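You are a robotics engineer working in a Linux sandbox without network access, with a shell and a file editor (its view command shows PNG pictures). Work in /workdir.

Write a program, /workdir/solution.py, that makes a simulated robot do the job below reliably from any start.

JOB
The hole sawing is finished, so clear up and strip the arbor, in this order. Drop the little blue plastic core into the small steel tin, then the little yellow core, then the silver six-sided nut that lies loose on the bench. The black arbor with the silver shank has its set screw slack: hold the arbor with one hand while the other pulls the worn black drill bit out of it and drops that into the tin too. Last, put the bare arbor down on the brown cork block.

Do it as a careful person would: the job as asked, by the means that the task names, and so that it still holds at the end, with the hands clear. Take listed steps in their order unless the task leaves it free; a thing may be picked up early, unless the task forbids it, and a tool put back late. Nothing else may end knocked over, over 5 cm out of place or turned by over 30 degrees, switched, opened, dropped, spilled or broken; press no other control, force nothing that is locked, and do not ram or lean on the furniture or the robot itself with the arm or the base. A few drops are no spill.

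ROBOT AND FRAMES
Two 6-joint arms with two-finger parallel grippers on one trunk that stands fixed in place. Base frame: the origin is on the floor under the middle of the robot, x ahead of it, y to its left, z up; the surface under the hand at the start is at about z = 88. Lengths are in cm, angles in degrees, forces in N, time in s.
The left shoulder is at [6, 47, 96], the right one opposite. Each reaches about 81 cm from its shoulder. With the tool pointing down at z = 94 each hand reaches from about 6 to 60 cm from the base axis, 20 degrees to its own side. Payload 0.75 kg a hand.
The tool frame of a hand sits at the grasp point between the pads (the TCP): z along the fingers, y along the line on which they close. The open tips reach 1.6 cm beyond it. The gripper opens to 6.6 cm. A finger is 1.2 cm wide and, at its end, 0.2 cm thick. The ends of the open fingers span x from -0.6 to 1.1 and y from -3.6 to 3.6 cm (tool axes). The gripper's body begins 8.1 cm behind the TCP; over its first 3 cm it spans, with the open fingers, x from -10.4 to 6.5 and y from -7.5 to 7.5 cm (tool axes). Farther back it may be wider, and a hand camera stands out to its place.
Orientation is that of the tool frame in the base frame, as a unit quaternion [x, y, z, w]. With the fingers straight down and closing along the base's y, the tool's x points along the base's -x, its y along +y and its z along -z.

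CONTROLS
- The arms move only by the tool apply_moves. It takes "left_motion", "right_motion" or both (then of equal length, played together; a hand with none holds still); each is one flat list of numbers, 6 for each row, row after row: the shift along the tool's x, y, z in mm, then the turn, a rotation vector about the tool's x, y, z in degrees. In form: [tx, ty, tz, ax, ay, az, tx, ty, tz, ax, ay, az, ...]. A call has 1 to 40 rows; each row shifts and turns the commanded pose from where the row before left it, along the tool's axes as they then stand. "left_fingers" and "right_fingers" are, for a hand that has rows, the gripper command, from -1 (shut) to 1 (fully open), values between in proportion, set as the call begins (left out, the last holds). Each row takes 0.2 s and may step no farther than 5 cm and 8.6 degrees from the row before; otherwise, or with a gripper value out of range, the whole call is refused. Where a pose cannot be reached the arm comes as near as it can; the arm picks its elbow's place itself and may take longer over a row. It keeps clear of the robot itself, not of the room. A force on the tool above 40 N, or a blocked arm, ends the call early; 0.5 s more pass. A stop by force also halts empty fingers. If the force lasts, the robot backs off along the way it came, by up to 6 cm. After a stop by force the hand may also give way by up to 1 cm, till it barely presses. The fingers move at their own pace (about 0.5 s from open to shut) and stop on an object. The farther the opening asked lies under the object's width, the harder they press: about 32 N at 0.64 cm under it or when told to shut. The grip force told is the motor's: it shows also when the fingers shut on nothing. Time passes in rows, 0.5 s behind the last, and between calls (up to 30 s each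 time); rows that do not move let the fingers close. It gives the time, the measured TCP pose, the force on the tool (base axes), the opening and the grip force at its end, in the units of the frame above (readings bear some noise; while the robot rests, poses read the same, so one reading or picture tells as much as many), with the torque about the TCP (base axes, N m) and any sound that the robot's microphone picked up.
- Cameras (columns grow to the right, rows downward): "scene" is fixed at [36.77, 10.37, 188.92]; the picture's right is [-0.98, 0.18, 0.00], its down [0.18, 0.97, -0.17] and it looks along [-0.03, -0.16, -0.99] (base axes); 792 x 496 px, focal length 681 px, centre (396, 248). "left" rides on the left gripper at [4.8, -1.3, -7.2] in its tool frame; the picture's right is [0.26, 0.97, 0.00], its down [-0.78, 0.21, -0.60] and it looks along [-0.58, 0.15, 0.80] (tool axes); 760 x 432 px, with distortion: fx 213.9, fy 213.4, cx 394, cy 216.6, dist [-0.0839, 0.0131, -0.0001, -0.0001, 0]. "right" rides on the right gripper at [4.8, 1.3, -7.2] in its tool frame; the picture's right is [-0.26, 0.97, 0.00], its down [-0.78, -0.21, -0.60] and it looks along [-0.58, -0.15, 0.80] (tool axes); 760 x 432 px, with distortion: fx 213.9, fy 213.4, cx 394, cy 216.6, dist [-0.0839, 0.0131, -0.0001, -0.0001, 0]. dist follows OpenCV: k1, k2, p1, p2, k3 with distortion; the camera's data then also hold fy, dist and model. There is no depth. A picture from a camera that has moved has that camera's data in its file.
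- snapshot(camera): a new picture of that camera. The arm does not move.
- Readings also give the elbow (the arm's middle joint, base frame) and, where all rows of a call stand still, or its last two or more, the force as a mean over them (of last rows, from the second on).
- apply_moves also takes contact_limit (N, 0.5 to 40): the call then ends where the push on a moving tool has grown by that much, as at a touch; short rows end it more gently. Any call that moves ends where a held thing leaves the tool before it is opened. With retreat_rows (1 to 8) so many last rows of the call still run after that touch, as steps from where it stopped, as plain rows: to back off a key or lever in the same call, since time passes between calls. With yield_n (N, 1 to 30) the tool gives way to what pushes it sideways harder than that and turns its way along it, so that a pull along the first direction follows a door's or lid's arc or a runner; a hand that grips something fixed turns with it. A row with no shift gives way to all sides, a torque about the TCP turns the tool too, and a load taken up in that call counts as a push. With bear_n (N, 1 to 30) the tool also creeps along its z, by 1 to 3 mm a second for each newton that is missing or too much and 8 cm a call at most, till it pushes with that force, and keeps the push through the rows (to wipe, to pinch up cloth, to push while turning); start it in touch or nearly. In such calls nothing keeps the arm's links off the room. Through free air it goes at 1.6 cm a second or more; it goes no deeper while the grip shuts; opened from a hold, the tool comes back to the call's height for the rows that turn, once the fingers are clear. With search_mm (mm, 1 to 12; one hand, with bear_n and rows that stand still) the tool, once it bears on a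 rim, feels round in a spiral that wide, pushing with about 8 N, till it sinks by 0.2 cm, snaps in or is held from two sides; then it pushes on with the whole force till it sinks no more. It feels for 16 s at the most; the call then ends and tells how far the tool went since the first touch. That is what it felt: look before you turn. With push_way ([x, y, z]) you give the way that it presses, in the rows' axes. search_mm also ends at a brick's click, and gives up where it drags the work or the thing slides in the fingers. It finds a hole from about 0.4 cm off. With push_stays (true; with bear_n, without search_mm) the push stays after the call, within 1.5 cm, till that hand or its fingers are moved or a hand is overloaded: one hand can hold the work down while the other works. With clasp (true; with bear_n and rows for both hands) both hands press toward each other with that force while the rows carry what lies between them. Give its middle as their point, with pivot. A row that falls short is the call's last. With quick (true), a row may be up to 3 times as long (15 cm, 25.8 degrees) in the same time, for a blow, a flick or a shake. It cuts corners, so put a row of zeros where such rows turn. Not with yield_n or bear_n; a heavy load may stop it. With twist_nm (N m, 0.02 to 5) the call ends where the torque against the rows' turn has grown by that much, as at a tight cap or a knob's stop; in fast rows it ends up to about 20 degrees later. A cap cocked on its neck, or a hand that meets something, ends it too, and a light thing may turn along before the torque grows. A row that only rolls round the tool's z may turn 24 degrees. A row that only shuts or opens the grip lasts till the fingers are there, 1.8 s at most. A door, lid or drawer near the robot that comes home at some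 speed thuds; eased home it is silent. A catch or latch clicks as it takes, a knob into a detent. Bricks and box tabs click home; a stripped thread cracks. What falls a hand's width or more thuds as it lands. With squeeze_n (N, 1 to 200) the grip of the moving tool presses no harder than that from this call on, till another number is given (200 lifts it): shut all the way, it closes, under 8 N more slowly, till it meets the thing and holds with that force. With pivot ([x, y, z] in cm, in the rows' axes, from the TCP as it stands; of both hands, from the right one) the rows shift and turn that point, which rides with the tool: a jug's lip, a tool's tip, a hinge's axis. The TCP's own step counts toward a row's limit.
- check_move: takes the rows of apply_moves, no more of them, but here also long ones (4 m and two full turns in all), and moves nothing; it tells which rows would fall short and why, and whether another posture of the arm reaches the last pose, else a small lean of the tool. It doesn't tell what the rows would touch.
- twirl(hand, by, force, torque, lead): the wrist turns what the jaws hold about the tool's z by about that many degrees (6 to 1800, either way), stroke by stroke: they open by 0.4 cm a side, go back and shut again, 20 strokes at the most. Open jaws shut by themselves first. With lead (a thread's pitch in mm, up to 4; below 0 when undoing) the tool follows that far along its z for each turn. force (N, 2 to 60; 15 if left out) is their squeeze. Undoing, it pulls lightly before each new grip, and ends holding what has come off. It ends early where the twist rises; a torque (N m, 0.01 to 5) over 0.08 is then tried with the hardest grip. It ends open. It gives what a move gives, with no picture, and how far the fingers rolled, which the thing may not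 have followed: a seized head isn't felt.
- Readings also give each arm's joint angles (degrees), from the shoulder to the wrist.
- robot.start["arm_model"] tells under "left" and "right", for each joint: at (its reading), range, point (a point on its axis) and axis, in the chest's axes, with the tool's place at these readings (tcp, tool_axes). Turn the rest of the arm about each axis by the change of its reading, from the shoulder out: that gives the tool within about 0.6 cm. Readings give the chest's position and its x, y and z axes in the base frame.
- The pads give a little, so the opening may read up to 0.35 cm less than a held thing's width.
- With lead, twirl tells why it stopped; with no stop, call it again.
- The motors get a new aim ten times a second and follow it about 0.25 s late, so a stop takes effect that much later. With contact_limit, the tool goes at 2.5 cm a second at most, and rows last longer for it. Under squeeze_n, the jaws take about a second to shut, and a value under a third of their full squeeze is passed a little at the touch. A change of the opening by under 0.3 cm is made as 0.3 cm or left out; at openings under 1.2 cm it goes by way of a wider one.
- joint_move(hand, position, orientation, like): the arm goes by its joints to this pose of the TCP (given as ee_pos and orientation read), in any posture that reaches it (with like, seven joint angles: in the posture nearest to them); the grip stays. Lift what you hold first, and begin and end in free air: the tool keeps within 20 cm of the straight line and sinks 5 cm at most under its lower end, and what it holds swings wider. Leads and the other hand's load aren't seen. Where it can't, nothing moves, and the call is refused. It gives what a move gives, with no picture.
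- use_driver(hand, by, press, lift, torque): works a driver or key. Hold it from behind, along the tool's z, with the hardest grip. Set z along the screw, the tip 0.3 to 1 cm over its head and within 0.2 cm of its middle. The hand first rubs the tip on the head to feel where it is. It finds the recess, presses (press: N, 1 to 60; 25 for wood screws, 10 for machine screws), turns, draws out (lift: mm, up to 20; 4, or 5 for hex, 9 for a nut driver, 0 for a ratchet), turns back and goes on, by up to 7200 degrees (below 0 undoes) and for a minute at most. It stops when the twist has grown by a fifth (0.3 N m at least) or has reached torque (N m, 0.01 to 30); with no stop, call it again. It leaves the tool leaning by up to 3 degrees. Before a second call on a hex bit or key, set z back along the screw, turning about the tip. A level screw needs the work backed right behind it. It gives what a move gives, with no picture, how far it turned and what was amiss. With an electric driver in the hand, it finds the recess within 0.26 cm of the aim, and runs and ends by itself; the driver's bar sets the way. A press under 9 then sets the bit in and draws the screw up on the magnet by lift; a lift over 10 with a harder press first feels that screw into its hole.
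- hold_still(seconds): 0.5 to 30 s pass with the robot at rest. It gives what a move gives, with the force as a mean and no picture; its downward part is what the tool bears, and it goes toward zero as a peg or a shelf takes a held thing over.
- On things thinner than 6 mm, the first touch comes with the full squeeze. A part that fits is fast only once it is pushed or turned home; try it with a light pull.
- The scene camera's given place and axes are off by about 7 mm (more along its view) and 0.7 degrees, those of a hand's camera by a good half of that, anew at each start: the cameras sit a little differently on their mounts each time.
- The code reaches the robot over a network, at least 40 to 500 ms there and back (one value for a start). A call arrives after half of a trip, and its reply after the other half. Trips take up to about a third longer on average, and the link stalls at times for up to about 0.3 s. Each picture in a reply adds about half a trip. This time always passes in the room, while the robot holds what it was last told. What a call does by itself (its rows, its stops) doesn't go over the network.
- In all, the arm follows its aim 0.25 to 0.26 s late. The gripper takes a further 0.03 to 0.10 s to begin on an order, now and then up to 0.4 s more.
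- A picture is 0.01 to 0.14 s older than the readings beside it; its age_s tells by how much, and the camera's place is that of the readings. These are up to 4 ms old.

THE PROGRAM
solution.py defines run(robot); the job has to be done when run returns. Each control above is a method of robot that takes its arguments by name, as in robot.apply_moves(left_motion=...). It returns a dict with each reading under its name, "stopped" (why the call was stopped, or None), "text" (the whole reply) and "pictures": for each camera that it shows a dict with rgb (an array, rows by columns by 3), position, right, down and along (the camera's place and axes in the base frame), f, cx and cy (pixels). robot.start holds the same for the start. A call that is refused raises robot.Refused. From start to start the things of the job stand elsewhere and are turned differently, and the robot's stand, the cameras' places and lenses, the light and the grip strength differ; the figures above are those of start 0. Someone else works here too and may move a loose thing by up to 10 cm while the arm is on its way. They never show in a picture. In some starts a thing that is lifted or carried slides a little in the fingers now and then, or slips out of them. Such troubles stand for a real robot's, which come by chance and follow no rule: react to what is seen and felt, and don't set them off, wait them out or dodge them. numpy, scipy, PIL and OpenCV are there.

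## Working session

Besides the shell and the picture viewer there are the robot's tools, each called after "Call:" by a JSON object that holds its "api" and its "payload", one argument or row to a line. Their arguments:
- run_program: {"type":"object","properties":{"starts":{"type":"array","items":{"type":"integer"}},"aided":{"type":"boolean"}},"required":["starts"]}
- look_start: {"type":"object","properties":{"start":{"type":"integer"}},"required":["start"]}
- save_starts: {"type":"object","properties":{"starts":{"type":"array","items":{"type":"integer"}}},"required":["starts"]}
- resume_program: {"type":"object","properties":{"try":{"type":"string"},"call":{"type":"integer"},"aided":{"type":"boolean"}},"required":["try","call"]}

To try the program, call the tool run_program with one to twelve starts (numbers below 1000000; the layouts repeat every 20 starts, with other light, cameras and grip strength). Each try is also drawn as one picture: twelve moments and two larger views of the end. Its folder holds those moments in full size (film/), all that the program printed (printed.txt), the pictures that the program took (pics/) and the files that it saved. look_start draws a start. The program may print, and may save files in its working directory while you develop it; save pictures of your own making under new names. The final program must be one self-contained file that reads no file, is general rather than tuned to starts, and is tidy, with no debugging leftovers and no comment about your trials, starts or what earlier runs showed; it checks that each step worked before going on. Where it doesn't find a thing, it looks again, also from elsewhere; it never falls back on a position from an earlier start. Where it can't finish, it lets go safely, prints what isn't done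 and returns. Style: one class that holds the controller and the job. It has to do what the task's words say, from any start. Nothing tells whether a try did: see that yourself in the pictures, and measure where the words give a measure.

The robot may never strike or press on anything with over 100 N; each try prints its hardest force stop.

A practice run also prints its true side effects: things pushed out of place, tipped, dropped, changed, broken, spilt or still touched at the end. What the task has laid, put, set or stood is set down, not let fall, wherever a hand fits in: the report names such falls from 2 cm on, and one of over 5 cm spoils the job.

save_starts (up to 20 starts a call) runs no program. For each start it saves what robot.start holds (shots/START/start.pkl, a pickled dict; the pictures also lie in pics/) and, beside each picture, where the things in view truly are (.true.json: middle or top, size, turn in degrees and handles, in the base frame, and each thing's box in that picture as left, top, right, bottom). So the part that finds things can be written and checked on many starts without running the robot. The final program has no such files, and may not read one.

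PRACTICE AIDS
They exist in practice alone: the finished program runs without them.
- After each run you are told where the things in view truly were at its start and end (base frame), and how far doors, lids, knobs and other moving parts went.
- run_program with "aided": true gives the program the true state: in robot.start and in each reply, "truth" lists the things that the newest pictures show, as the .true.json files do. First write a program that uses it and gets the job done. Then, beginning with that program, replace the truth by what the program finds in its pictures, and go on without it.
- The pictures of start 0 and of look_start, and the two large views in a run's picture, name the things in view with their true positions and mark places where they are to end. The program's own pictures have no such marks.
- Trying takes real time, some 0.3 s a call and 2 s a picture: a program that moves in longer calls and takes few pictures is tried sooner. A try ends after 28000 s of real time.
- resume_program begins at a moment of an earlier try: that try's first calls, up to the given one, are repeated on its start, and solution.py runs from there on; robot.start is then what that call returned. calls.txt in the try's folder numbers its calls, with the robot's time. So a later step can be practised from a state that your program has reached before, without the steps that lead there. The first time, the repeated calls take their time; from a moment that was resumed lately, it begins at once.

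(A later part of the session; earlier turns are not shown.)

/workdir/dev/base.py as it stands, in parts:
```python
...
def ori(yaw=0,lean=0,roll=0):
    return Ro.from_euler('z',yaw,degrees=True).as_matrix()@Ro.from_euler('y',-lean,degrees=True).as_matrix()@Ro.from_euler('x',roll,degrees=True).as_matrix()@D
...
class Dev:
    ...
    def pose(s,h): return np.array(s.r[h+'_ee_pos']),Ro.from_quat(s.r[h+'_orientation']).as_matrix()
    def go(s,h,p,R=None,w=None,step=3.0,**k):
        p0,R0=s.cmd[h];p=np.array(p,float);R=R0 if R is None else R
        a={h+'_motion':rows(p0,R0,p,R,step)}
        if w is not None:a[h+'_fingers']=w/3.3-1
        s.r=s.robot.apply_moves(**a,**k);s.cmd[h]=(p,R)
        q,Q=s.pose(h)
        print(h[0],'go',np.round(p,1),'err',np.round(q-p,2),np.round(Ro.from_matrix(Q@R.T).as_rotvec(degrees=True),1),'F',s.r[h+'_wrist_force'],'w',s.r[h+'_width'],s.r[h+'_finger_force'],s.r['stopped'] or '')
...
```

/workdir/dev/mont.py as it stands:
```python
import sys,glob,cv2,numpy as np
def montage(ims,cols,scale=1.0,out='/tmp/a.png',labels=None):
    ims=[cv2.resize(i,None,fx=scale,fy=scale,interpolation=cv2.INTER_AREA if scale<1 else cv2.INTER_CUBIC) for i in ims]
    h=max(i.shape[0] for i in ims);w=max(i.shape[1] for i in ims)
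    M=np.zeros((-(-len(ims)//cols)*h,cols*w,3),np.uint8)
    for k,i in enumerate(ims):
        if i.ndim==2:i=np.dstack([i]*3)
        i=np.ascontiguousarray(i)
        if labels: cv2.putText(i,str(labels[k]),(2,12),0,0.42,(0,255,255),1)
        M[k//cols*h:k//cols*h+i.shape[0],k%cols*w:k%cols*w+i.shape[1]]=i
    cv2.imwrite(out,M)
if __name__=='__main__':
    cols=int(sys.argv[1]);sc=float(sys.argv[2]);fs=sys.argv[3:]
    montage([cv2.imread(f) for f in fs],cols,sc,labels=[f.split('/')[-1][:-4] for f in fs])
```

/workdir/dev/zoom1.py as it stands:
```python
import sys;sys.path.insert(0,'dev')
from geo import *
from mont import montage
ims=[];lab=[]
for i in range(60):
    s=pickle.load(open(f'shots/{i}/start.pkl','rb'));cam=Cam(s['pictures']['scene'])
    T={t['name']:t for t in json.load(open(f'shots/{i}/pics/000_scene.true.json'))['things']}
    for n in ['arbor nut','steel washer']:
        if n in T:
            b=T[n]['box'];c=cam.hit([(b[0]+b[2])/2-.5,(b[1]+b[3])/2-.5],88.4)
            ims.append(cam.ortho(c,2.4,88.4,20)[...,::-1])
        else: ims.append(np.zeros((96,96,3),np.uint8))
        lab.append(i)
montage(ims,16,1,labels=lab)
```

View /tmp/a.png

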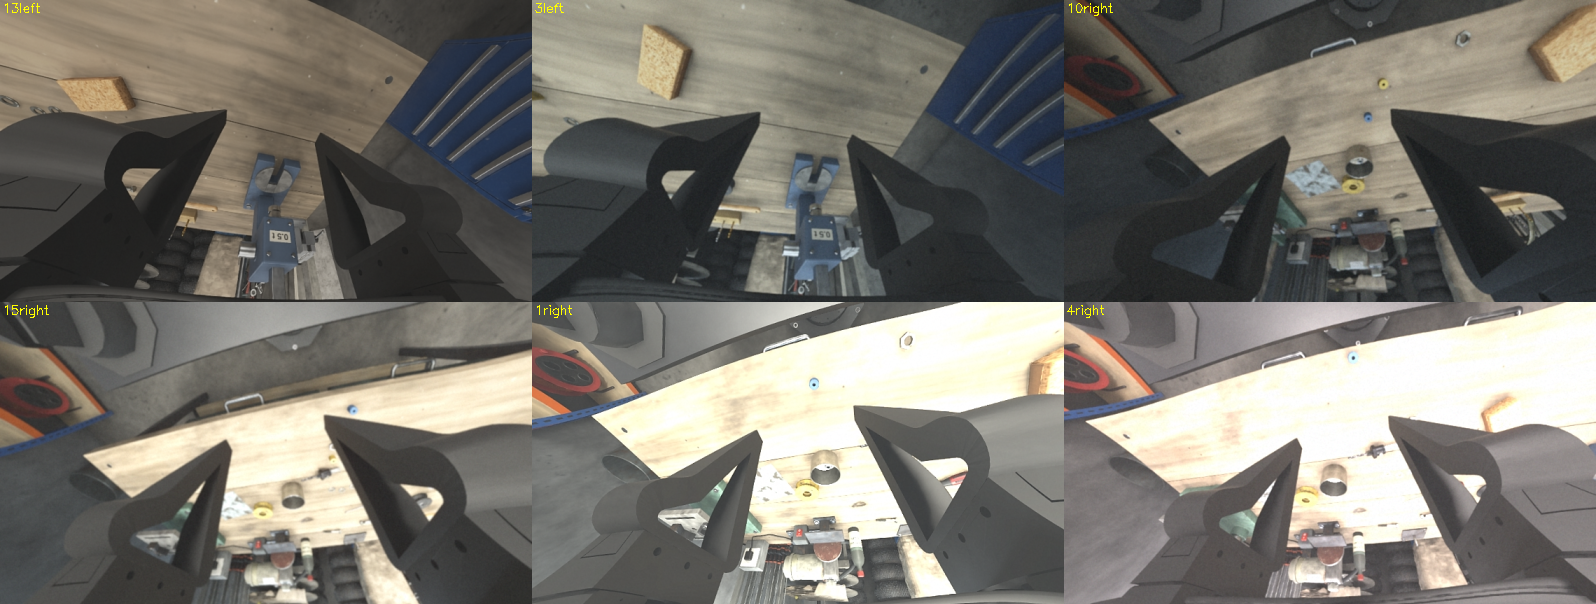

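```bash
cd /workdir; sed -i "s/if n in T:/if n in T and 'box' in T[n]:/" dev/zoom1.py; python3 dev/zoom1.py; python3 - <<'E'
import json
for i in (0,20,40,15,35,55):
    print(i,[(t['name'][:9],t['centre'][:2]) for t in json.load(open(f'/workdir/shots/{i}/pics/000_scene.true.json'))['things'] if t['name'] in('plastic core offcut','arbor nut','drill arbor','small tin','sanding block')])
E
```

```text
0 [('plastic c', [34.6, -10.8]), ('small tin', [56.2, -21.9]), ('plastic c', [45.0, -27.5]), ('arbor nut', [29.9, -11.9]), ('drill arb', [50.0, -9.0]), ('sanding b', [34.9, 15.5])]
20 [('plastic c', [34.6, -10.8]), ('small tin', [56.2, -21.9]), ('plastic c', [45.0, -27.5]), ('arbor nut', [29.9, -11.9]), ('drill arb', [50.0, -9.0]), ('sanding b', [34.9, 15.5])]
40 [('plastic c', [34.6, -10.8]), ('small tin', [56.2, -21.9]), ('plastic c', [45.0, -27.5]), ('arbor nut', [29.9, -11.9]), ('drill arb', [50.0, -9.0]), ('sanding b', [34.9, 15.5])]
15 [('plastic c', [36.0, 2.4]), ('small tin', [61.4, -16.2]), ('plastic c', [50.2, -2.4]), ('arbor nut', [46.1, -1.9]), ('drill arb', [55.0, -4.0]), ('sanding b', [54.9, 11.1])]
35 [('plastic c', [36.0, 2.4]), ('small tin', [61.4, -16.2]), ('plastic c', [50.2, -2.4]), ('arbor nut', [46.1, -1.9]), ('drill arb', [55.0, -4.0]), ('sanding b', [54.9, 11.1])]
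55 [('plastic c', [36.0, 2.4]), ('small tin', [61.4, -16.2]), ('plastic c', [50.2, -2.4]), ('arbor nut', [46.1, -1.9]), ('drill arb', [55.0, -4.0]), ('sanding b', [54.9, 11.1])]
```

View /tmp/a.png

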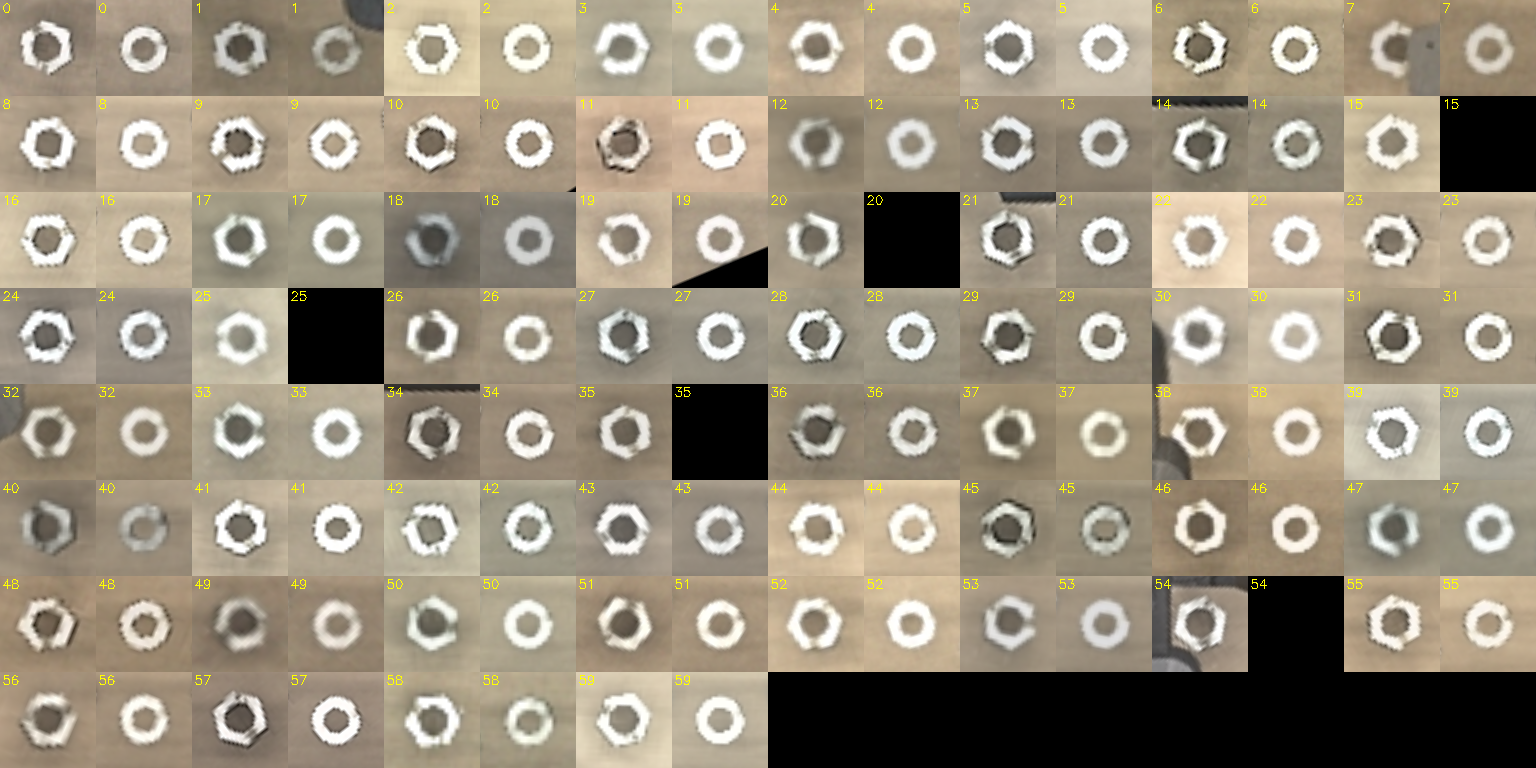

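```bash
cd /workdir; cat >> dev/base.py <<'E'
L1,L2,L3=30.594,30.0,19.97
def ik(h,p,R):
    W=p-L3*R[:,2]-np.array([6,47 if h=='left' else -47,96.])
    d=np.linalg.norm(W);az=np.arctan2(W[1],W[0])
    e=np.arccos(np.clip((d*d-L1*L1-L2*L2)/(2*L1*L2),-1,1))
    a=np.arccos(W[2]/d)-np.arctan2(L2*np.sin(e),L1+L2*np.cos(e))
    F=Ro.from_euler('ZY',[az,a+e-np.pi/2]).as_matrix()
    M=F.T@R@np.array([[0,0,-1],[0,1,0],[1,0,0.]])
    return np.degrees(np.r_[az,a,e,Ro.from_matrix(M).as_euler('XYX')])
def fk(h,q):
    az,a,e=np.radians(q[:3]);U=Ro.from_euler('ZY',[az,a-np.pi/2]).as_matrix();F=Ro.from_euler('ZY',[az,a+e-np.pi/2]).as_matrix()
    R=F@Ro.from_euler('XYX',q[3:],degrees=True).as_matrix()@np.array([[0,0,-1],[0,1,0],[1,0,0.]]).T
    return np.array([6,47 if h=='left' else -47,96.])+L1*U[:,0]+L2*F[:,0]+L3*R[:,2],R
E
cat > solution.py <<'E'
import sys; sys.path.insert(0,'/workdir/dev')
from base import *
import io,contextlib
np.set_printoptions(precision=2,suppress=True,linewidth=150)
def run(robot):
    d=Dev(robot);h='right'
    print(ik(h,*d.pose(h)),d.r['right_joint angles'])
    d.go('left',(22,32,110),D)
    p=np.array([35,-20,102.])
    d.r=robot.joint_move(hand=h,position=list(p),orientation=[0,1,0,0]);print(d.r['text'][:60],d.r['t'],d.r['right_ee_pos'],d.r['right_orientation'])
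    d.cmd[h]=(p,D);rng=np.random.default_rng(0);data=[]
    with contextlib.redirect_stdout(io.StringIO()):
      for i in range(70):
        while True:
            if i%5==0: p=rng.uniform([28,-35,99],[52,8,106]);R=ori(rng.uniform(0,80),rng.uniform(0,35),rng.uniform(-10,10))
            else: p=d.cmd[h][0]+rng.normal(0,[1.5,1.5,2])*rng.choice([.3,1]);R=d.cmd[h][1]
            q=ik(h,p,R)
            if q[2]>30 and q[4]<118 and p[2]>98:break
        d.go(h,p,R);a=d.r
        if i%5==4: d.r=robot.hold_still(seconds=1)
        data.append((p,R,a,d.r))
    pickle.dump(data,open('lag.pkl','wb'))
    def show(t): print(t,d.r['t'],d.r['right_ee_pos'],d.r['right_wrist_force'],d.r['right_orientation'],d.r['stopped'],[l for l in d.r['text'].split('\n') if not l.startswith(('left_','right_','chest','t:','right joints'))])
    for k,(xy,R) in enumerate([((38,-32),ori(25,0)),((40,-2),ori(50,30))]):
        d.go(h,(*xy,97),R,w=4);d.go(h,(*xy,92))
        for i in range(10): d.go(h,(*xy,91.5-0.4*i))
        d.go(h,(*xy,97));d.go(h,(*xy,92))
        d.r=robot.apply_moves(right_motion=[0]*6*15,bear_n=2,push_way=list(R.T@[0,0,-1]));show('bear')
        d.r=robot.hold_still(seconds=1);show('hold')
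        d.r=robot.apply_moves(right_motion=list(R.T@[0,0,30])+[0,0,0]+list(R.T@[0,0,30])+[0,0,0]);show('up')
        d.r=robot.apply_moves(right_motion=(list(R.T@[0,0,-5])+[0,0,0])*16,contact_limit=8);show('contact')
        d.r=robot.apply_moves(right_motion=list(R.T@[0,0,30])+[0,0,0]+list(R.T@[0,0,30])+[0,0,0]);show('up')
        d.r=robot.joint_move(hand=h,position=[*xy,100],orientation=list(Ro.from_matrix(R).as_quat()));d.cmd[h]=(np.array([*xy,100.]),R);show('jm')
E
```

```text
(no output)
```

Call:
{"api": "run_program", "payload": {
  "starts": [3]
}}

```text
start 3: the program ran to its end; ended at 142 s after 126 calls; force stops 1, the hardest at 47 N; side effects: none; picture: runs/006_start3/film.png
truly, at the start (base frame, cm): plastic core offcut middle [29.3, -2.8, 89.0], turned -25.0 degrees; small tin middle [53.4, -30.1, 91.0], turned -133.0 degrees; plastic core offcut middle [54.0, -8.6, 89.0], turned 78.0 degrees; arbor nut middle [44.7, -7.9, 88.3], turned -89.0 degrees; drill arbor middle [50.0, -9.0, 89.4], turned 0.0 degrees; worn pilot drill bit middle [50.0, -13.3, 90.2], turned 0.0 degrees; sanding block middle [42.5, 21.2, 89.5], turned 153.0 degrees; press ram middle [65.0, 55.0, 109.9], slid to -0.0 (shut 0.0, open 6.0); press lever middle [72.6, 49.7, 119.3], turned to -0.0 degrees (shut 0.0, open 125.0); nut middle [52.1, -31.5, 88.8], turned -133.0 degrees; nut middle [55.2, -30.5, 88.8], turned -113.0 degrees; white carriage wheel middle [62.0, 29.0, 89.5], turned -90.0 degrees; steel washer middle [60.0, -7.4, 88.1], turned -90.0 degrees; steel washer middle [61.2, -3.7, 88.1], turned -90.0 degrees; steel washer middle [60.0, 0.0, 88.1], turned -90.0 degrees; loose bearing's inner race middle [60.0, 19.0, 88.5], turned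 to -0.0 degrees (shut 0.0, open 360.0)
truly, at the end (base frame, cm): plastic core offcut middle [29.3, -2.8, 89.0], turned -25.0 degrees; small tin middle [53.4, -30.1, 91.0], turned -133.0 degrees; plastic core offcut middle [54.0, -8.6, 89.0], turned 78.0 degrees; arbor nut middle [44.7, -7.9, 88.3], turned -89.0 degrees; drill arbor middle [50.0, -9.0, 89.4], turned 0.0 degrees; worn pilot drill bit middle [50.0, -13.3, 90.2], turned 0.0 degrees; sanding block middle [42.5, 21.2, 89.5], turned 153.0 degrees; arbor set screw middle [50.0, -9.5, 90.9], turned to 540.0 degrees (shut 0.0, open 540.0); steel washer middle [60.0, 0.0, 88.1], turned -90.0 degrees; steel washer middle [60.0, -7.4, 88.1], turned -90.0 degrees; steel washer middle [61.2, -3.7, 88.1], turned -90.0 degrees; loose bearing's inner race middle [60.0, 19.0, 88.5], turned to -0.0 degrees (shut 0.0, open 360.0); ball bearing middle [60.0, 19.0, 88.5], turned -90.0 degrees; nut middle [52.1, -31.5, 88.8], turned -133.0 degrees; nut middle [55.2, -30.5, 88.8], turned -113.0 degrees; red screwdriver middle [71.3, 7.1, 89.3], turned -72.0 degrees
truly, parts that move: press ram slides from 0 (shut) to 60 (open) mm: -0 at the start, -0 to -0 on the way, -0 at the end; press lever turns from 0 (shut) to 125 (open) degrees: -0 at the start, -0 to -0 on the way, -0 at the end; loose bearing's inner race turns from 0 (shut) to 360 (open) degrees: -0 at the start, -0 to -0 on the way, -0 at the end; fixings drawer slides from 0 (shut) to 340 (open) mm: 0 at the start, 0 to 0 on the way, 0 at the end; bit drawer slides from 0 (shut) to 340 (open) mm: 0 at the start, 0 to 0 on the way, 0 at the end; drill vice handle turns from 0 (shut) to 1800 (open) degrees: 0 at the start, 0 to 0 on the way, 0 at the end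; drill vice jaw slides from 0 (shut) to 20 (open) mm: 0 at the start, 0 to 0 on the way, 0 at the end; arbor set screw turns from 0 (shut) to 540 (open) degrees: 540 at the start, 540 to 540 on the way, 540 at the end
, the hardest at 47 N']
jm 118.8 [38.02, -32.1, 100.01] [1.3, 0.2, 5.9] [-0.214, 0.977, 0.0, -0.001] None ['stops so far: 1, the hardest at 47 N']
r go [40. -2. 97.] err [-0.27 -0.6  -0.97] [-1.1  1.3 -0.3] F [-9.4, -13.3, -1.4] w 4.0 0.0 
r go [40. -2. 92.] err [ 0.04 -0.15 -0.25] [-0.6  0.3 -0. ] F [3.3, 2.7, 5.9] w 4.0 0.0 
r go [40.  -2.  91.5] err [-0.06 -0.14 -0.41] [-0.6  0.3 -0. ] F [2.3, 2.3, 5.6] w 4.0 0.0 
r go [40.  -2.  91.1] err [-0.06 -0.09 -0.41] [-0.5  0.2  0. ] F [1.7, 2.2, 5.5] w 4.0 0.2 
r go [40.  -2.  90.7] err [ 0.   -0.05 -0.41] [-0.5  0.2  0. ] F [2.9, 3.0, 5.9] w 4.0 0.0 
r go [40.  -2.  90.3] err [-0.04 -0.07 -0.37] [-0.6  0.2  0.1] F [2.1, 1.7, 5.8] w 4.0 0.0 
r go [40.  -2.  89.9] err [-0.01 -0.05 -0.02] [-0.4  0.1  0.1] F [-1.6, -2.6, 9.1] w 4.0 0.5 
r go [40.  -2.  89.5] err [0.04 0.03 0.37] [-0.  -0.1 -0. ] F [2.0, 1.1, 15.2] w 3.98 0.1 
r go [40.  -2.  89.1] err [0.06 0.05 0.77] [ 0.2 -0.2  0.1] F [-1.0, -0.3, 18.8] w 4.0 0.0 
r go [40.  -2.  88.7] err [0.09 0.08 1.17] [ 0.5 -0.6 -0.1] F [-1.9, -2.5, 21.1] w 4.0 0.1 
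r go [40.  -2.  88.3] err [0.17 0.16 1.57] [ 1.  -0.8 -0. ] F [-5.1, -4.4, 21.5] w 4.0 0.2 
r go [40.  -2.  87.9] err [0.21 0.2  1.96] [ 1.2 -1.   0. ] F [-4.2, -4.7, 26.6] w 4.0 0.1 
r go [40. -2. 97.] err [-0.1  -0.19 -3.19] [-2.6  1.7  0. ] F [-1.1, 0.6, -7.6] w 4.0 0.0 
r go [40. -2. 92.] err [-0.03 -0.11 -0.41] [-0.6  0.3  0.1] F [1.5, 2.7, 5.2] w 4.0 0.0 
bear 136.2 [39.95, -2.11, 89.99] [3.1, 3.3, 5.3] [-0.41, 0.876, 0.106, 0.23] None ['stops so far: 1, the hardest at 47 N']
hold 137.7 [39.95, -2.13, 89.88] [-0.4, -1.2, 7.6] [-0.411, 0.876, 0.105, 0.23] None ['stops so far: 1, the hardest at 47 N']
up 138.7 [39.81, -2.37, 93.35] [-0.6, -0.2, -8.5] [-0.41, 0.882, 0.096, 0.213] None ['stops so far: 1, the hardest at 47 N']
contact 139.8 [39.91, -2.24, 93.43] [3.8, 3.4, 1.3] [-0.41, 0.88, 0.099, 0.217] stopped in row 3 (right hand): the force on the tool changed by as much as was asked; the commanded pose now lies on the row's line, as far along as the tool got ['stops so far: 1, the hardest at 47 N', "stopped in row 3 (right hand): the force on the tool changed by as much as was asked; the commanded pose now lies on the row's line, as far along as the tool got"]
up 140.8 [39.97, -2.08, 97.69] [-0.1, -0.7, -7.8] [-0.41, 0.883, 0.095, 0.21] None ['stops so far: 1, the hardest at 47 N']
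jm 141.6 [40.07, -1.97, 97.76] [12.7, 16.8, 3.1] [-0.41, 0.882, 0.097, 0.213] None ['stops so far: 1, the hardest at 47 N']
```

```bash
cd /workdir; head -26 runs/006_start3/printed.txt | cut -c1-330; cat > dev/lag.py <<'E'
import sys;sys.path.insert(0,'dev')
from base import *
import cv2
np.set_printoptions(precision=2,suppress=True,linewidth=170)
D_=pickle.load(open(sys.argv[1],'rb'));h='right'
C=np.array([ik(h,p,R) for p,R,a,b in D_])
M=np.array([ik(h,np.array(b[h+'_ee_pos']),Ro.from_quat(b[h+'_orientation']).as_matrix()) for p,R,a,b in D_])
im=np.full((500,1500,3),255,np.uint8)
for j in range(6):
    for i in range(1,len(C)):
        dq=M[i,j]-M[i-1,j];e=M[i,j]-C[i,j]
        x=int(250*j+125+np.clip(np.sign(dq)*np.sqrt(abs(dq))*30,-120,120));y=int(250-e*80)
        cv2.circle(im,(x,y),3,(0,0,255) if i%5==4 else (255,0,0) if i%5 else (0,160,0),-1)
    cv2.line(im,(250*j+125,0),(250*j+125,500),(0,0,0))
for k in range(-3,4):cv2.line(im,(0,250+80*k),(1500,250+80*k),(180,180,180) if k else (0,0,0))
cv2.imwrite('/tmp/a.png',im)
E
python3 dev/lag.py runs/006_start3/lag.pkl
```

```text
[ 50.06  19.68  55.22   0.04 105.58  49.96] [50.1, 8.5, 0.0, 66.3, 0.0, 105.7, 50.0]
l go [ 22.  32. 110.] err [ 0.37 -0.16 -0.38] [0.9 0.3 0.1] F [9.0, -7.7, 8.9] w 6.6 0.0 
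t: 3.4
left_ee_pos: [22.31, 31.81, 109.56]
left_orientation: 3.4 [34.97, -19.89, 101.4] [0.0, 1.0, -0.008, -0.008]
r go [ 38. -32.  97.] err [ 0.13  0.38 -0.93] [-0.4  1.4  0.2] F [12.8, 6.7, -1.3] w 4.0 0.1 
r go [ 38. -32.  92.] err [-0.25  0.06  0.18] [-0.1  0.3 -0. ] F [2.0, 1.5, 6.7] w 4.0 0.1 
r go [ 38.  -32.   91.5] err [-0.21  0.08  0.04] [-0.1  0.3 -0. ] F [2.0, 0.8, 6.1] w 4.0 0.0 
r go [ 38.  -32.   91.1] err [-0.22  0.07  0.  ] [-0.1  0.4  0.1] F [1.6, 1.7, 6.0] w 4.0 0.0 
r go [ 38.  -32.   90.7] err [-0.26  0.01  0.04] [-0.1  0.4  0.1] F [1.9, 2.0, 5.5] w 4.0 0.0 
r go [ 38.  -32.   90.3] err [-0.2   0.    0.08] [-0.1  0.3 -0. ] F [2.4, 0.7, 6.0] w 4.0 0.0 
r go [ 38.  -32.   89.9] err [-0.18  0.04  0.03] [-0.1  0.3 -0. ] F [1.8, 1.7, 6.4] w 4.0 0.0 
r go [ 38.  -32.   89.5] err [-0.15  0.04  0.13] [-0.1  0.3 -0. ] F [2.7, 2.1, 12.5] w 4.0 0.1 
r go [ 38.  -32.   89.1] err [-0.13  0.03  0.51] [ 0.   0.  -0.3] F [2.6, 1.0, 21.3] w 3.98 0.0 
r go [ 38.  -32.   88.7] err [-0.12  0.03  0.91] [ 0.  -0.2 -0.3] F [-0.7, 1.0, 29.9] w 3.98 0.1 
r go [ 38.  -32.   88.3] err [-0.1   0.02  1.3 ] [ 0.2 -0.4 -0.5] F [-3.4, -0.5, 37.8] w 3.98 0.1 
r go [ 38.  -32.   87.9] err [-0.15  0.03  1.74] [ 0.2 -0.4 -0.8] F [-6.6, -2.2, -2.8] w 3.98 0.1 stopped in row 1 (right hand): the force on the tool passed its limit at 47 N (the readings are from after the stop); the commanded pose is now the measured one
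r go [ 38. -32.  97.] err [-0.31 -0.04  0.71] [-0.4  0.8 -0.8] F [0.0, 1.2, -9.1] w 4.0 0.1 
r go [ 38. -32.  92.] err [-0.1  -0.09  2.41] [ 0.5 -1.2 -0.8] F [1.3, 0.5, 6.4] w 4.0 0.1 
bear 113.2 [37.95, -32.09, 93.43] [2.0, 1.4, 6.2] [-0.21, 0.978, 0.003, 0.012] None ['stops so far: 1, the hardest at 47 N']
hold 114.7 [37.95, -32.09, 93.34] [0.0, 1.2, 6.1] [-0.21, 0.978, 0.002, 0.011] None ['stops so far: 1, the hardest at 47 N']
up 115.7 [37.63, -32.32, 97.88] [-0.9, 1.0, -8.7] [-0.211, 0.978, -0.001, -0.005] None ['stops so far: 1, the hardest at 47 N']
contact 116.9 [37.69, -32.29, 97.66] [-3.8, -1.7, -4.8] [-0.21, 0.978, 0.0, -0.001] stopped in row 3 (right hand): the force on the tool changed by as much as was asked; the commanded pose now lies on the row's line, as far along as the tool got ['stops so far: 1, the hardest at 47 N', "stopped in row 3 (right hand): the force o
up 117.9 [37.72, -32.24, 102.93] [-0.3, 0.9, -7.6] [-0.21, 0.978, -0.001, -0.003] None ['stops so far: 1, the hardest at 47 N']
jm 118.8 [38.02, -32.1, 100.01] [1.3, 0.2, 5.9] [-0.214, 0.977, 0.0, -0.001] None ['stops so far: 1, the hardest at 47 N']
r go [40. -2. 97.] err [-0.27 -0.6  -0.97] [-1.1  1.3 -0.3] F [-9.4, -13.3, -1.4] w 4.0 0.0 
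```

View /tmp/a.png

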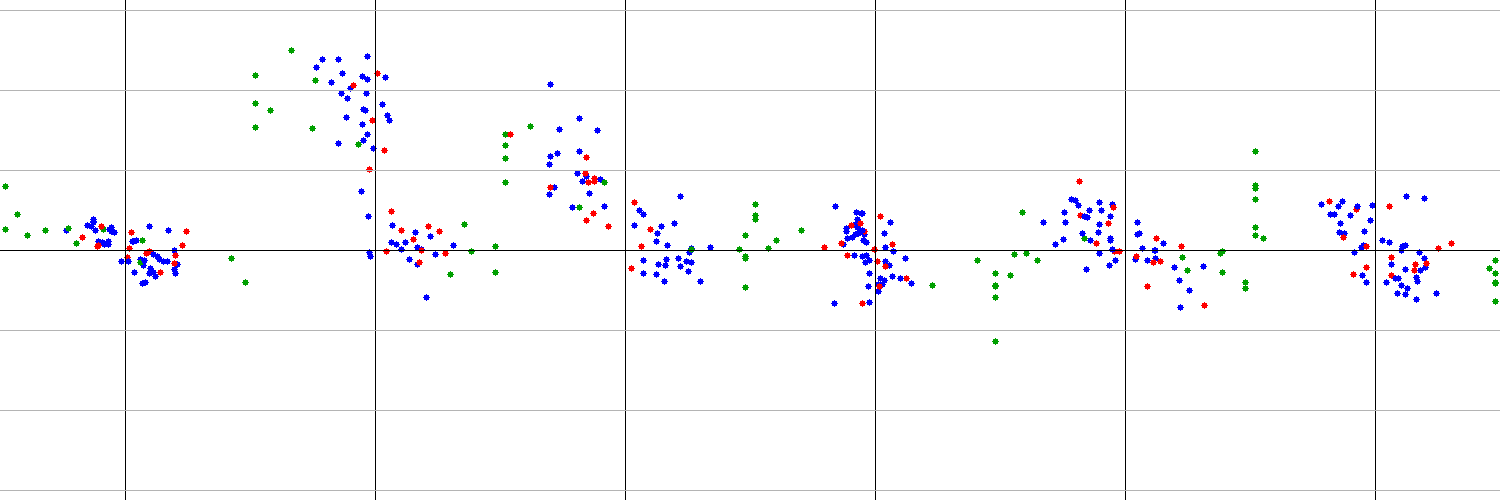

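```bash
cd /workdir; cat > dev/ctl.py <<'E'
import numpy as np, pickle
from scipy.spatial.transform import Rotation as Ro
from base import ik,fk,ori,D
np.set_printoptions(precision=2,suppress=True,linewidth=170)
def split(h,p,R):
    z=R[:,2];ax=np.cross([0,0,-1.],z);s=np.linalg.norm(ax)
    v=ax/max(s,1e-9)*np.arctan2(s,-z[2]);F=Ro.from_rotvec(-v).as_matrix()@R
    yaw=np.arctan2(-F[1,0],-F[0,0]);az=np.arctan2(p[1]-(47 if h=='left' else -47),p[0]-6)
    return np.r_[p,v,az+(yaw-az+np.pi)%(2*np.pi)-np.pi]
def join(s): return s[:3],(Ro.from_rotvec(s[3:6])*Ro.from_rotvec([0,0,s[6]])).as_matrix()@D
class Ctl:
    def __init__(s,robot):
        s.robot=robot;s.r=robot.start;s.log=[];s.cmd={};s.goal={}
        s.lead={h:np.array([[-.2,-2,-1.2,-.2,-.3,-.3],[.2,0,0,.2,.2,.3]]) for h in('left','right')}
        s.T={}
        for t in robot.start.get('truth',[]): s.T.setdefault(t['name'],[]).append(t)
    def pose(s,h): return np.array(s.r[h+'_ee_pos']),Ro.from_quat(s.r[h+'_orientation']).as_matrix()
    def sync(s,h,p,R):
        s.r=s.robot.joint_move(hand=h,position=list(map(float,p)),orientation=list(Ro.from_matrix(R).as_quat()));s.cmd[h]=s.goal[h]=(np.array(p,float),R)
    def go(s,h,p,R=None,w=None,step=2.2,n=1,learn=True,**k):
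        for _ in range(n):
            R=s.goal[h][1] if R is None else R;p=np.array(p,float)
            a=split(h,*s.pose(h));b=split(h,p,R)
            m=int(max(1,np.ceil(np.linalg.norm((b-a)[:3])/step),np.ceil(np.degrees(np.linalg.norm((b-a)[3:]))/5)))
            q0=q=ik(h,*s.pose(h));lead=ik(h,*s.cmd[h])-q;out=[];c=s.cmd[h];way=np.zeros(6,int)
            for i in range(1,m+1):
                q1=ik(h,*join(a+(b-a)*i/m));mv=abs(q1-q)>0.06;way=np.where(mv,q1>q,way).astype(int)
                lead=np.where(mv,s.lead[h][way,range(6)],lead);q=np.where(mv,q1,q);c1=fk(h,q1+lead)
                out+=[*(c[1].T@(c1[0]-c[0])*10),*Ro.from_matrix(c[1].T@c1[1]).as_rotvec(degrees=True)];c=c1
            out+=[0]*6
            for i in range(0,len(out),240):
                A={h+'_motion':[float(v) for v in out[i:i+240]]}
                if w is not None:A[h+'_fingers']=w/3.3-1
                s.r=s.robot.apply_moves(**A,**k)
            s.cmd[h]=c;s.goal[h]=(p,R);qm=ik(h,*s.pose(h))
            if learn:
                for j in range(6):
                    if (qm[j]-q0[j])*(2*way[j]-1)>0.1 : s.lead[h][way[j],j]=ik(h,*c)[j]-qm[j]
            P,Q=s.pose(h)
            print(h[0],'go',p,'err',P-p,np.round(Ro.from_matrix(Q@R.T).as_rotvec(degrees=True),1),'F',s.r[h+'_wrist_force'],'w',s.r[h+'_width'],s.r[h+'_finger_force'],s.r['stopped'] or '',[l for l in s.r['text'].split('\n') if not l.startswith(('left_','right_','chest','t:','right joints','left joints'))] or '')
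            if np.linalg.norm(P-p)<0.15:break
    def grip(s,h,w,**k):
        s.r=s.robot.apply_moves(**{h+'_motion':[0]*12,h+'_fingers':w/3.3-1},**k);print(h[0],'grip',s.r[h+'_width'],s.r[h+'_finger_force'],s.r[h+'_wrist_force'])
    def snap(s,c,tag=''):
        r=s.robot.snapshot(camera=c);s.log.append((tag,r,s.r))
        print('   ',tag,[(t['name'][-5:],t['centre'],t['yaw'],t['tilt']) for t in r.get('truth',[]) if t['name'] in('drill arbor','worn pilot drill bit')]);return r
    def save(s): pickle.dump(s.log,open('log.pkl','wb'))
E
cat > solution.py <<'E'
import sys; sys.path.insert(0,'/workdir/dev')
from ctl import *
def run(robot):
    d=Ctl(robot);L,R_='left','right'
    d.sync(L,(12,24,106),ori(-80));d.sync(R_,(12,-24,106),ori(80));d.snap('scene','park')
    c=np.array(d.T['drill arbor'][0]['centre'])+[0,-.4,0.1]
    R=ori(-90,30);z=R[:,2];g=c-0.5*z+0.1*R[:,0]
    d.go(L,g+[0,-3,11],R,n=2);d.snap(L,'hover')
    d.go(L,g+[0,0,4.5],n=2,w=5);d.snap(L,'pre')
    d.go(L,g,n=2,step=1);d.snap(L,'at')
    d.grip(L,0);d.snap(L,'held')
    d.go(L,g+[0,0,5],n=2);d.go(L,(36,4,94.5),n=2);d.snap(L,'shown')
    r=d.snap('scene','shown')
    T={t['name']:t for t in r['truth']};a=np.array(T['drill arbor']['centre']);b=np.array(T['worn pilot drill bit']['centre']);u=(b-a)/np.linalg.norm(b-a)
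    g=b+u*2.8;R=ori(-90,-42);z=R[:,2]
    print(ik(R_,g,R))
    d.go(R_,(30,-24,106),ori(0))
    d.go(R_,g-8*z,R,n=2);d.snap(R_,'hover')
    d.go(R_,g-4*z,R,n=2,w=3.5);d.snap(R_,'pre')
    d.go(R_,g-0.3*z,R,n=2,step=1);d.snap(R_,'at');d.snap('scene','at')
    d.grip(R_,0);d.snap(R_,'held');g=d.pose(R_)[0]
    for k in (0.5,1,1.5,2,3,4,5,7):
        d.go(R_,g+u*k,step=.5,learn=False);print('      left',d.pose(L)[0],d.r['left_wrist_force'])
        if k in(2,4,7):d.snap(R_,'pull')
    d.snap(L,'after');d.snap('scene','after')
    d.save()
E
```

```text
(no output)
```

Call:
{"api": "run_program", "payload": {
  "starts": [17],
  "aided": true
}}

```text
start 17: the program ran to its end; ended at 56 s after 43 calls; force stops 0; side effects: arbor is still touched; pilot bit is still touched; picture: runs/007_start17/film.png
truly, at the start (base frame, cm): plastic core offcut middle [29.8, 3.5, 89.0], turned -96.0 degrees; small tin middle [51.8, -5.8, 91.0], turned 97.0 degrees; plastic core offcut middle [40.6, -0.7, 89.0], turned 60.0 degrees; arbor nut middle [33.1, 13.2, 88.3], turned 15.0 degrees; drill arbor middle [45.0, 6.0, 89.4], turned 0.0 degrees; worn pilot drill bit middle [45.0, 1.7, 90.2], turned 0.0 degrees; sanding block middle [44.2, 25.2, 89.5], turned -99.0 degrees; arbor set screw middle [45.0, 5.5, 90.9], turned to 540.0 degrees (shut 0.0, open 540.0); nut middle [50.3, -6.9, 88.8], turned 117.0 degrees; nut middle [51.6, -3.9, 88.8], turned 97.0 degrees; nut middle [53.5, -6.6, 88.8], turned 137.0 degrees; steel washer middle [55.0, 7.6, 88.1], turned -90.0 degrees; steel washer middle [55.0, 15.0, 88.1], turned -90.0 degrees; steel washer middle [56.2, 11.3, 88.1], turned -90.0 degrees; yellow carriage wheel middle [60.0, -19.0,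 89.5], turned 0.0 degrees; fixings drawer middle [43.8, -16.0, 74.9], slid to 0.0 (shut 0.0, open 34.0)
truly, at the end (base frame, cm): plastic core offcut middle [29.8, 3.5, 89.0], turned -96.0 degrees; small tin middle [51.8, -5.8, 91.0], turned 97.0 degrees; plastic core offcut middle [40.6, -0.7, 89.0], turned 60.0 degrees; arbor nut middle [33.1, 13.2, 88.3], turned 15.0 degrees; drill arbor middle [36.1, 4.3, 93.1], turned -1.0 degrees; worn pilot drill bit middle [36.3, -7.1, 95.3], turned 0.0 degrees; sanding block middle [44.2, 25.2, 89.5], turned -99.0 degrees; arbor set screw middle [36.3, 3.7, 94.6], turned to 540.0 degrees (shut 0.0, open 540.0); nut middle [50.3, -6.9, 88.8], turned 117.0 degrees; nut middle [51.6, -3.9, 88.8], turned 97.0 degrees; nut middle [53.5, -6.6, 88.8], turned 137.0 degrees; steel washer middle [55.0, 7.6, 88.1], turned -90.0 degrees; steel washer middle [56.2, 11.3, 88.1], turned -90.0 degrees; steel washer middle [55.0, 15.0, 88.1], turned -90.0 degrees; fixings drawer middle [43.8, -16.0, 74.9], slid to 0.0 (shut 0.0, open 34.0); yellow carriage wheel middle [60.0, -19.0, 89.5], turned 0.0 degrees
truly, parts that move: arbor set screw turns from 0 (shut) to 540 (open) degrees: 540 at the start, 540 to 540 on the way, 540 at the end; fixings drawer slides from 0 (shut) to 340 (open) mm: 0 at the start, 0 to 0 on the way, 0 at the end
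29 101.12] err [-0.02  0.02 -0.09] [-0.1  0.  -0.1] F [-2.2, -1.3, 4.6] w 6.59 0.0  
    hover [('arbor', [36.1, 4.2, 93.4], 0.0, 79), ('l bit', [36.2, -0.1, 94.2], 2.0, 80)]
r go [36.26 -5.62 98.15] err [0.01 0.05 0.07] [-0.  -0.2  0.2] F [-6.8, -6.5, 1.9] w 3.51 0.1  
    pre [('arbor', [36.1, 4.2, 93.4], 0.0, 79), ('l bit', [36.2, 0.0, 94.2], 2.0, 80)]
r go [36.26 -3.14 95.4 ] err [-0.11 -0.12 -0.12] [-0.1 -0.2  0. ] F [-9.2, -10.4, 1.3] w 3.51 0.0  
r go [36.26 -3.14 95.4 ] err [ 0.05  0.13 -0.02] [-0.1  0.1  0.1] F [-10.9, -10.6, -1.2] w 3.51 0.0  
    at [('arbor', [36.1, 4.3, 93.3], 0.0, 79), ('l bit', [36.2, 0.0, 94.1], 2.0, 80)]
    at [('arbor', [36.1, 4.3, 93.3], 0.0, 79), ('l bit', [36.2, 0.0, 94.1], 2.0, 80)]
r grip 0.46 33.0 [-6.6, -6.3, 0.9]
    held [('arbor', [36.0, 4.2, 93.3], -1.0, 80), ('l bit', [36.0, -0.1, 94.1], 0.0, 80)]
r go [36.48 -3.6  95.47] err [ 0.05  0.15 -0.16] [ 0.2  0.3 -0.2] F [11.5, 13.8, -2.0] w 0.46 33.0  
      left [35.9   4.22 93.79] [-1.4, 1.5, 0.5]
r go [36.49 -4.09 95.57] err [ 0.06  0.13 -0.12] [-0.1  0.3  0. ] F [10.9, 13.1, -2.8] w 0.46 33.2  
      left [35.91  4.23 93.77] [-1.4, 2.6, 0.5]
r go [36.5  -4.58 95.68] err [ 0.02 -0.03 -0.16] [-0.2  0.5 -0.2] F [3.0, 5.6, -5.1] w 0.46 33.0  
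      left [35.94  4.22 93.73] [-1.7, 1.9, 0.5]
r go [36.52 -5.07 95.78] err [ 0.04  0.08 -0.22] [ 0.   0.6 -0.3] F [12.5, 13.7, -2.2] w 0.46 33.0  
      left [35.95  4.23 93.71] [-1.7, 1.8, 0.6]
    pull [('arbor', [36.1, 4.3, 93.2], -1.0, 80), ('l bit', [36.1, -2.0, 94.3], 0.0, 80)]
r go [36.54 -6.05 95.98] err [ 0.04  0.12 -0.24] [ 0.   0.5 -0.5] F [11.6, 13.2, -2.8] w 0.46 32.9  
      left [35.97  4.24 93.69] [-2.3, 1.7, 0.1]
r go [36.56 -7.02 96.19] err [ 0.08  0.07 -0.27] [ 0.   0.4 -0.4] F [12.2, 12.6, -2.8] w 0.46 33.5  
      left [35.98  4.24 93.68] [-2.0, 1.5, 0.3]
    pull [('arbor', [36.1, 4.3, 93.2], -1.0, 80), ('l bit', [36.2, -4.0, 94.6], 0.0, 80)]
r go [36.58 -8.   96.39] err [ 0.17  0.03 -0.24] [-0.2  0.1 -0.4] F [13.0, 11.9, -3.8] w 0.46 32.7  
      left [35.99  4.29 93.66] [-1.9, 1.6, -0.9]
r go [36.63 -9.96 96.8 ] err [ 0.19 -0.03 -0.16] [ 0.3  0.1 -0.4] F [12.6, 11.1, -3.3] w 0.46 33.2  
      left [35.99  4.29 93.64] [-1.6, 1.1, 0.9]
    pull [('arbor', [36.1, 4.3, 93.2], -1.0, 80), ('l bit', [36.3, -7.0, 95.3], 0.0, 80)]
    after [('arbor', [36.1, 4.3, 93.1], -1.0, 80), ('l bit', [36.3, -7.1, 95.3], 0.0, 80)]
    after [('arbor', [36.1, 4.3, 93.1], -1.0, 80), ('l bit', [36.3, -7.1, 95.3], 0.0, 80)]
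```

```bash
cd /workdir; head -22 runs/007_start17/printed.txt | cut -c1-150; python3 dev/mont.py 3 0.7 $(ls runs/007_start17/pics/*.png | tail -17 | grep -v scene) $(ls runs/007_start17/pics/*scene.png | tail -2|head -1)
```

```text
    park [('arbor', [45.0, 6.0, 89.4], 0.0, 78), ('l bit', [45.0, 1.7, 90.2], 0.0, 80)]
l go [ 45.     2.94 100.88] err [ 0.01  0.01 -0.13] [ 0.3  0.  -0.3] F [-17.7, 14.9, -6.7] w 6.59 0.0  
    hover [('arbor', [45.0, 6.0, 89.4], 0.0, 78), ('l bit', [45.0, 1.7, 90.2], 0.0, 80)]
l go [45.    5.94 94.38] err [ 0.05 -0.07 -0.74] [ 0.5  0.3 -0.1] F [20.0, -16.3, 0.2] w 5.0 0.0  
l go [45.    5.94 94.38] err [-0.04  0.    0.03] [ 0.1  0.2 -0.1] F [16.5, -15.5, -2.0] w 5.0 0.1  
    pre [('arbor', [45.0, 6.0, 89.4], 0.0, 78), ('l bit', [45.0, 1.7, 90.2], 0.0, 80)]
l go [45.    5.94 89.88] err [ 0.03  0.11 -0.12] [0.  0.2 0.1] F [3.5, -2.0, 6.3] w 5.0 0.0  
l go [45.    5.94 89.88] err [0.17 0.02 0.01] [ 0.1 -0.2  0.2] F [-5.0, 5.3, 2.6] w 5.0 0.0  
    at [('arbor', [45.0, 6.0, 89.4], 0.0, 78), ('l bit', [45.0, 1.7, 90.2], 0.0, 80)]
l grip 2.46 33.3 [-11.4, 10.3, 0.6]
    held [('arbor', [45.4, 6.0, 89.4], -1.0, 79), ('l bit', [45.4, 1.7, 90.2], 2.0, 80)]
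l go [45.    5.94 94.88] err [ 0.    0.08 -0.25] [ 0.4 -0.2  0.1] F [-0.3, 0.5, -10.8] w 2.46 33.0  
l go [45.    5.94 94.88] err [ 0.05  0.11 -0.01] [ 0.2 -0.1  0. ] F [-1.4, -0.6, -10.3] w 2.46 33.0  
l go [36.   4.  94.5] err [-0.12 -0.08  0.24] [ 0.   0.2 -0. ] F [14.5, -15.6, -2.4] w 2.46 32.5  
l go [36.   4.  94.5] err [-0.02  0.09 -0.24] [-0.1  0.4  0.4] F [2.0, -2.1, 4.7] w 2.46 32.8  
    shown [('arbor', [36.1, 4.1, 93.8], 0.0, 78), ('l bit', [36.2, -0.2, 94.6], 2.0, 80)]
    shown [('arbor', [36.1, 4.1, 93.7], 0.0, 78), ('l bit', [36.2, -0.2, 94.6], 2.0, 80)]
[ 45.41  30.91  83.16  44.13  42.43 108.16]
r go [ 30. -24. 106.] err [0.11 0.13 0.18] [ 0.3 -0.1  0.1] F [-9.8, -8.3, -8.4] w 6.59 0.1  
r go [ 36.26  -8.29 101.12] err [-0.02  0.02 -0.09] [-0.1  0.  -0.1] F [-2.2, -1.3, 4.6] w 6.59 0.0  
    hover [('arbor', [36.1, 4.2, 93.4], 0.0, 79), ('l bit', [36.2, -0.1, 94.2], 2.0, 80)]
r go [36.26 -5.62 98.15] err [0.01 0.05 0.07] [-0.  -0.2  0.2] F [-6.8, -6.5, 1.9] w 3.51 0.1  
```

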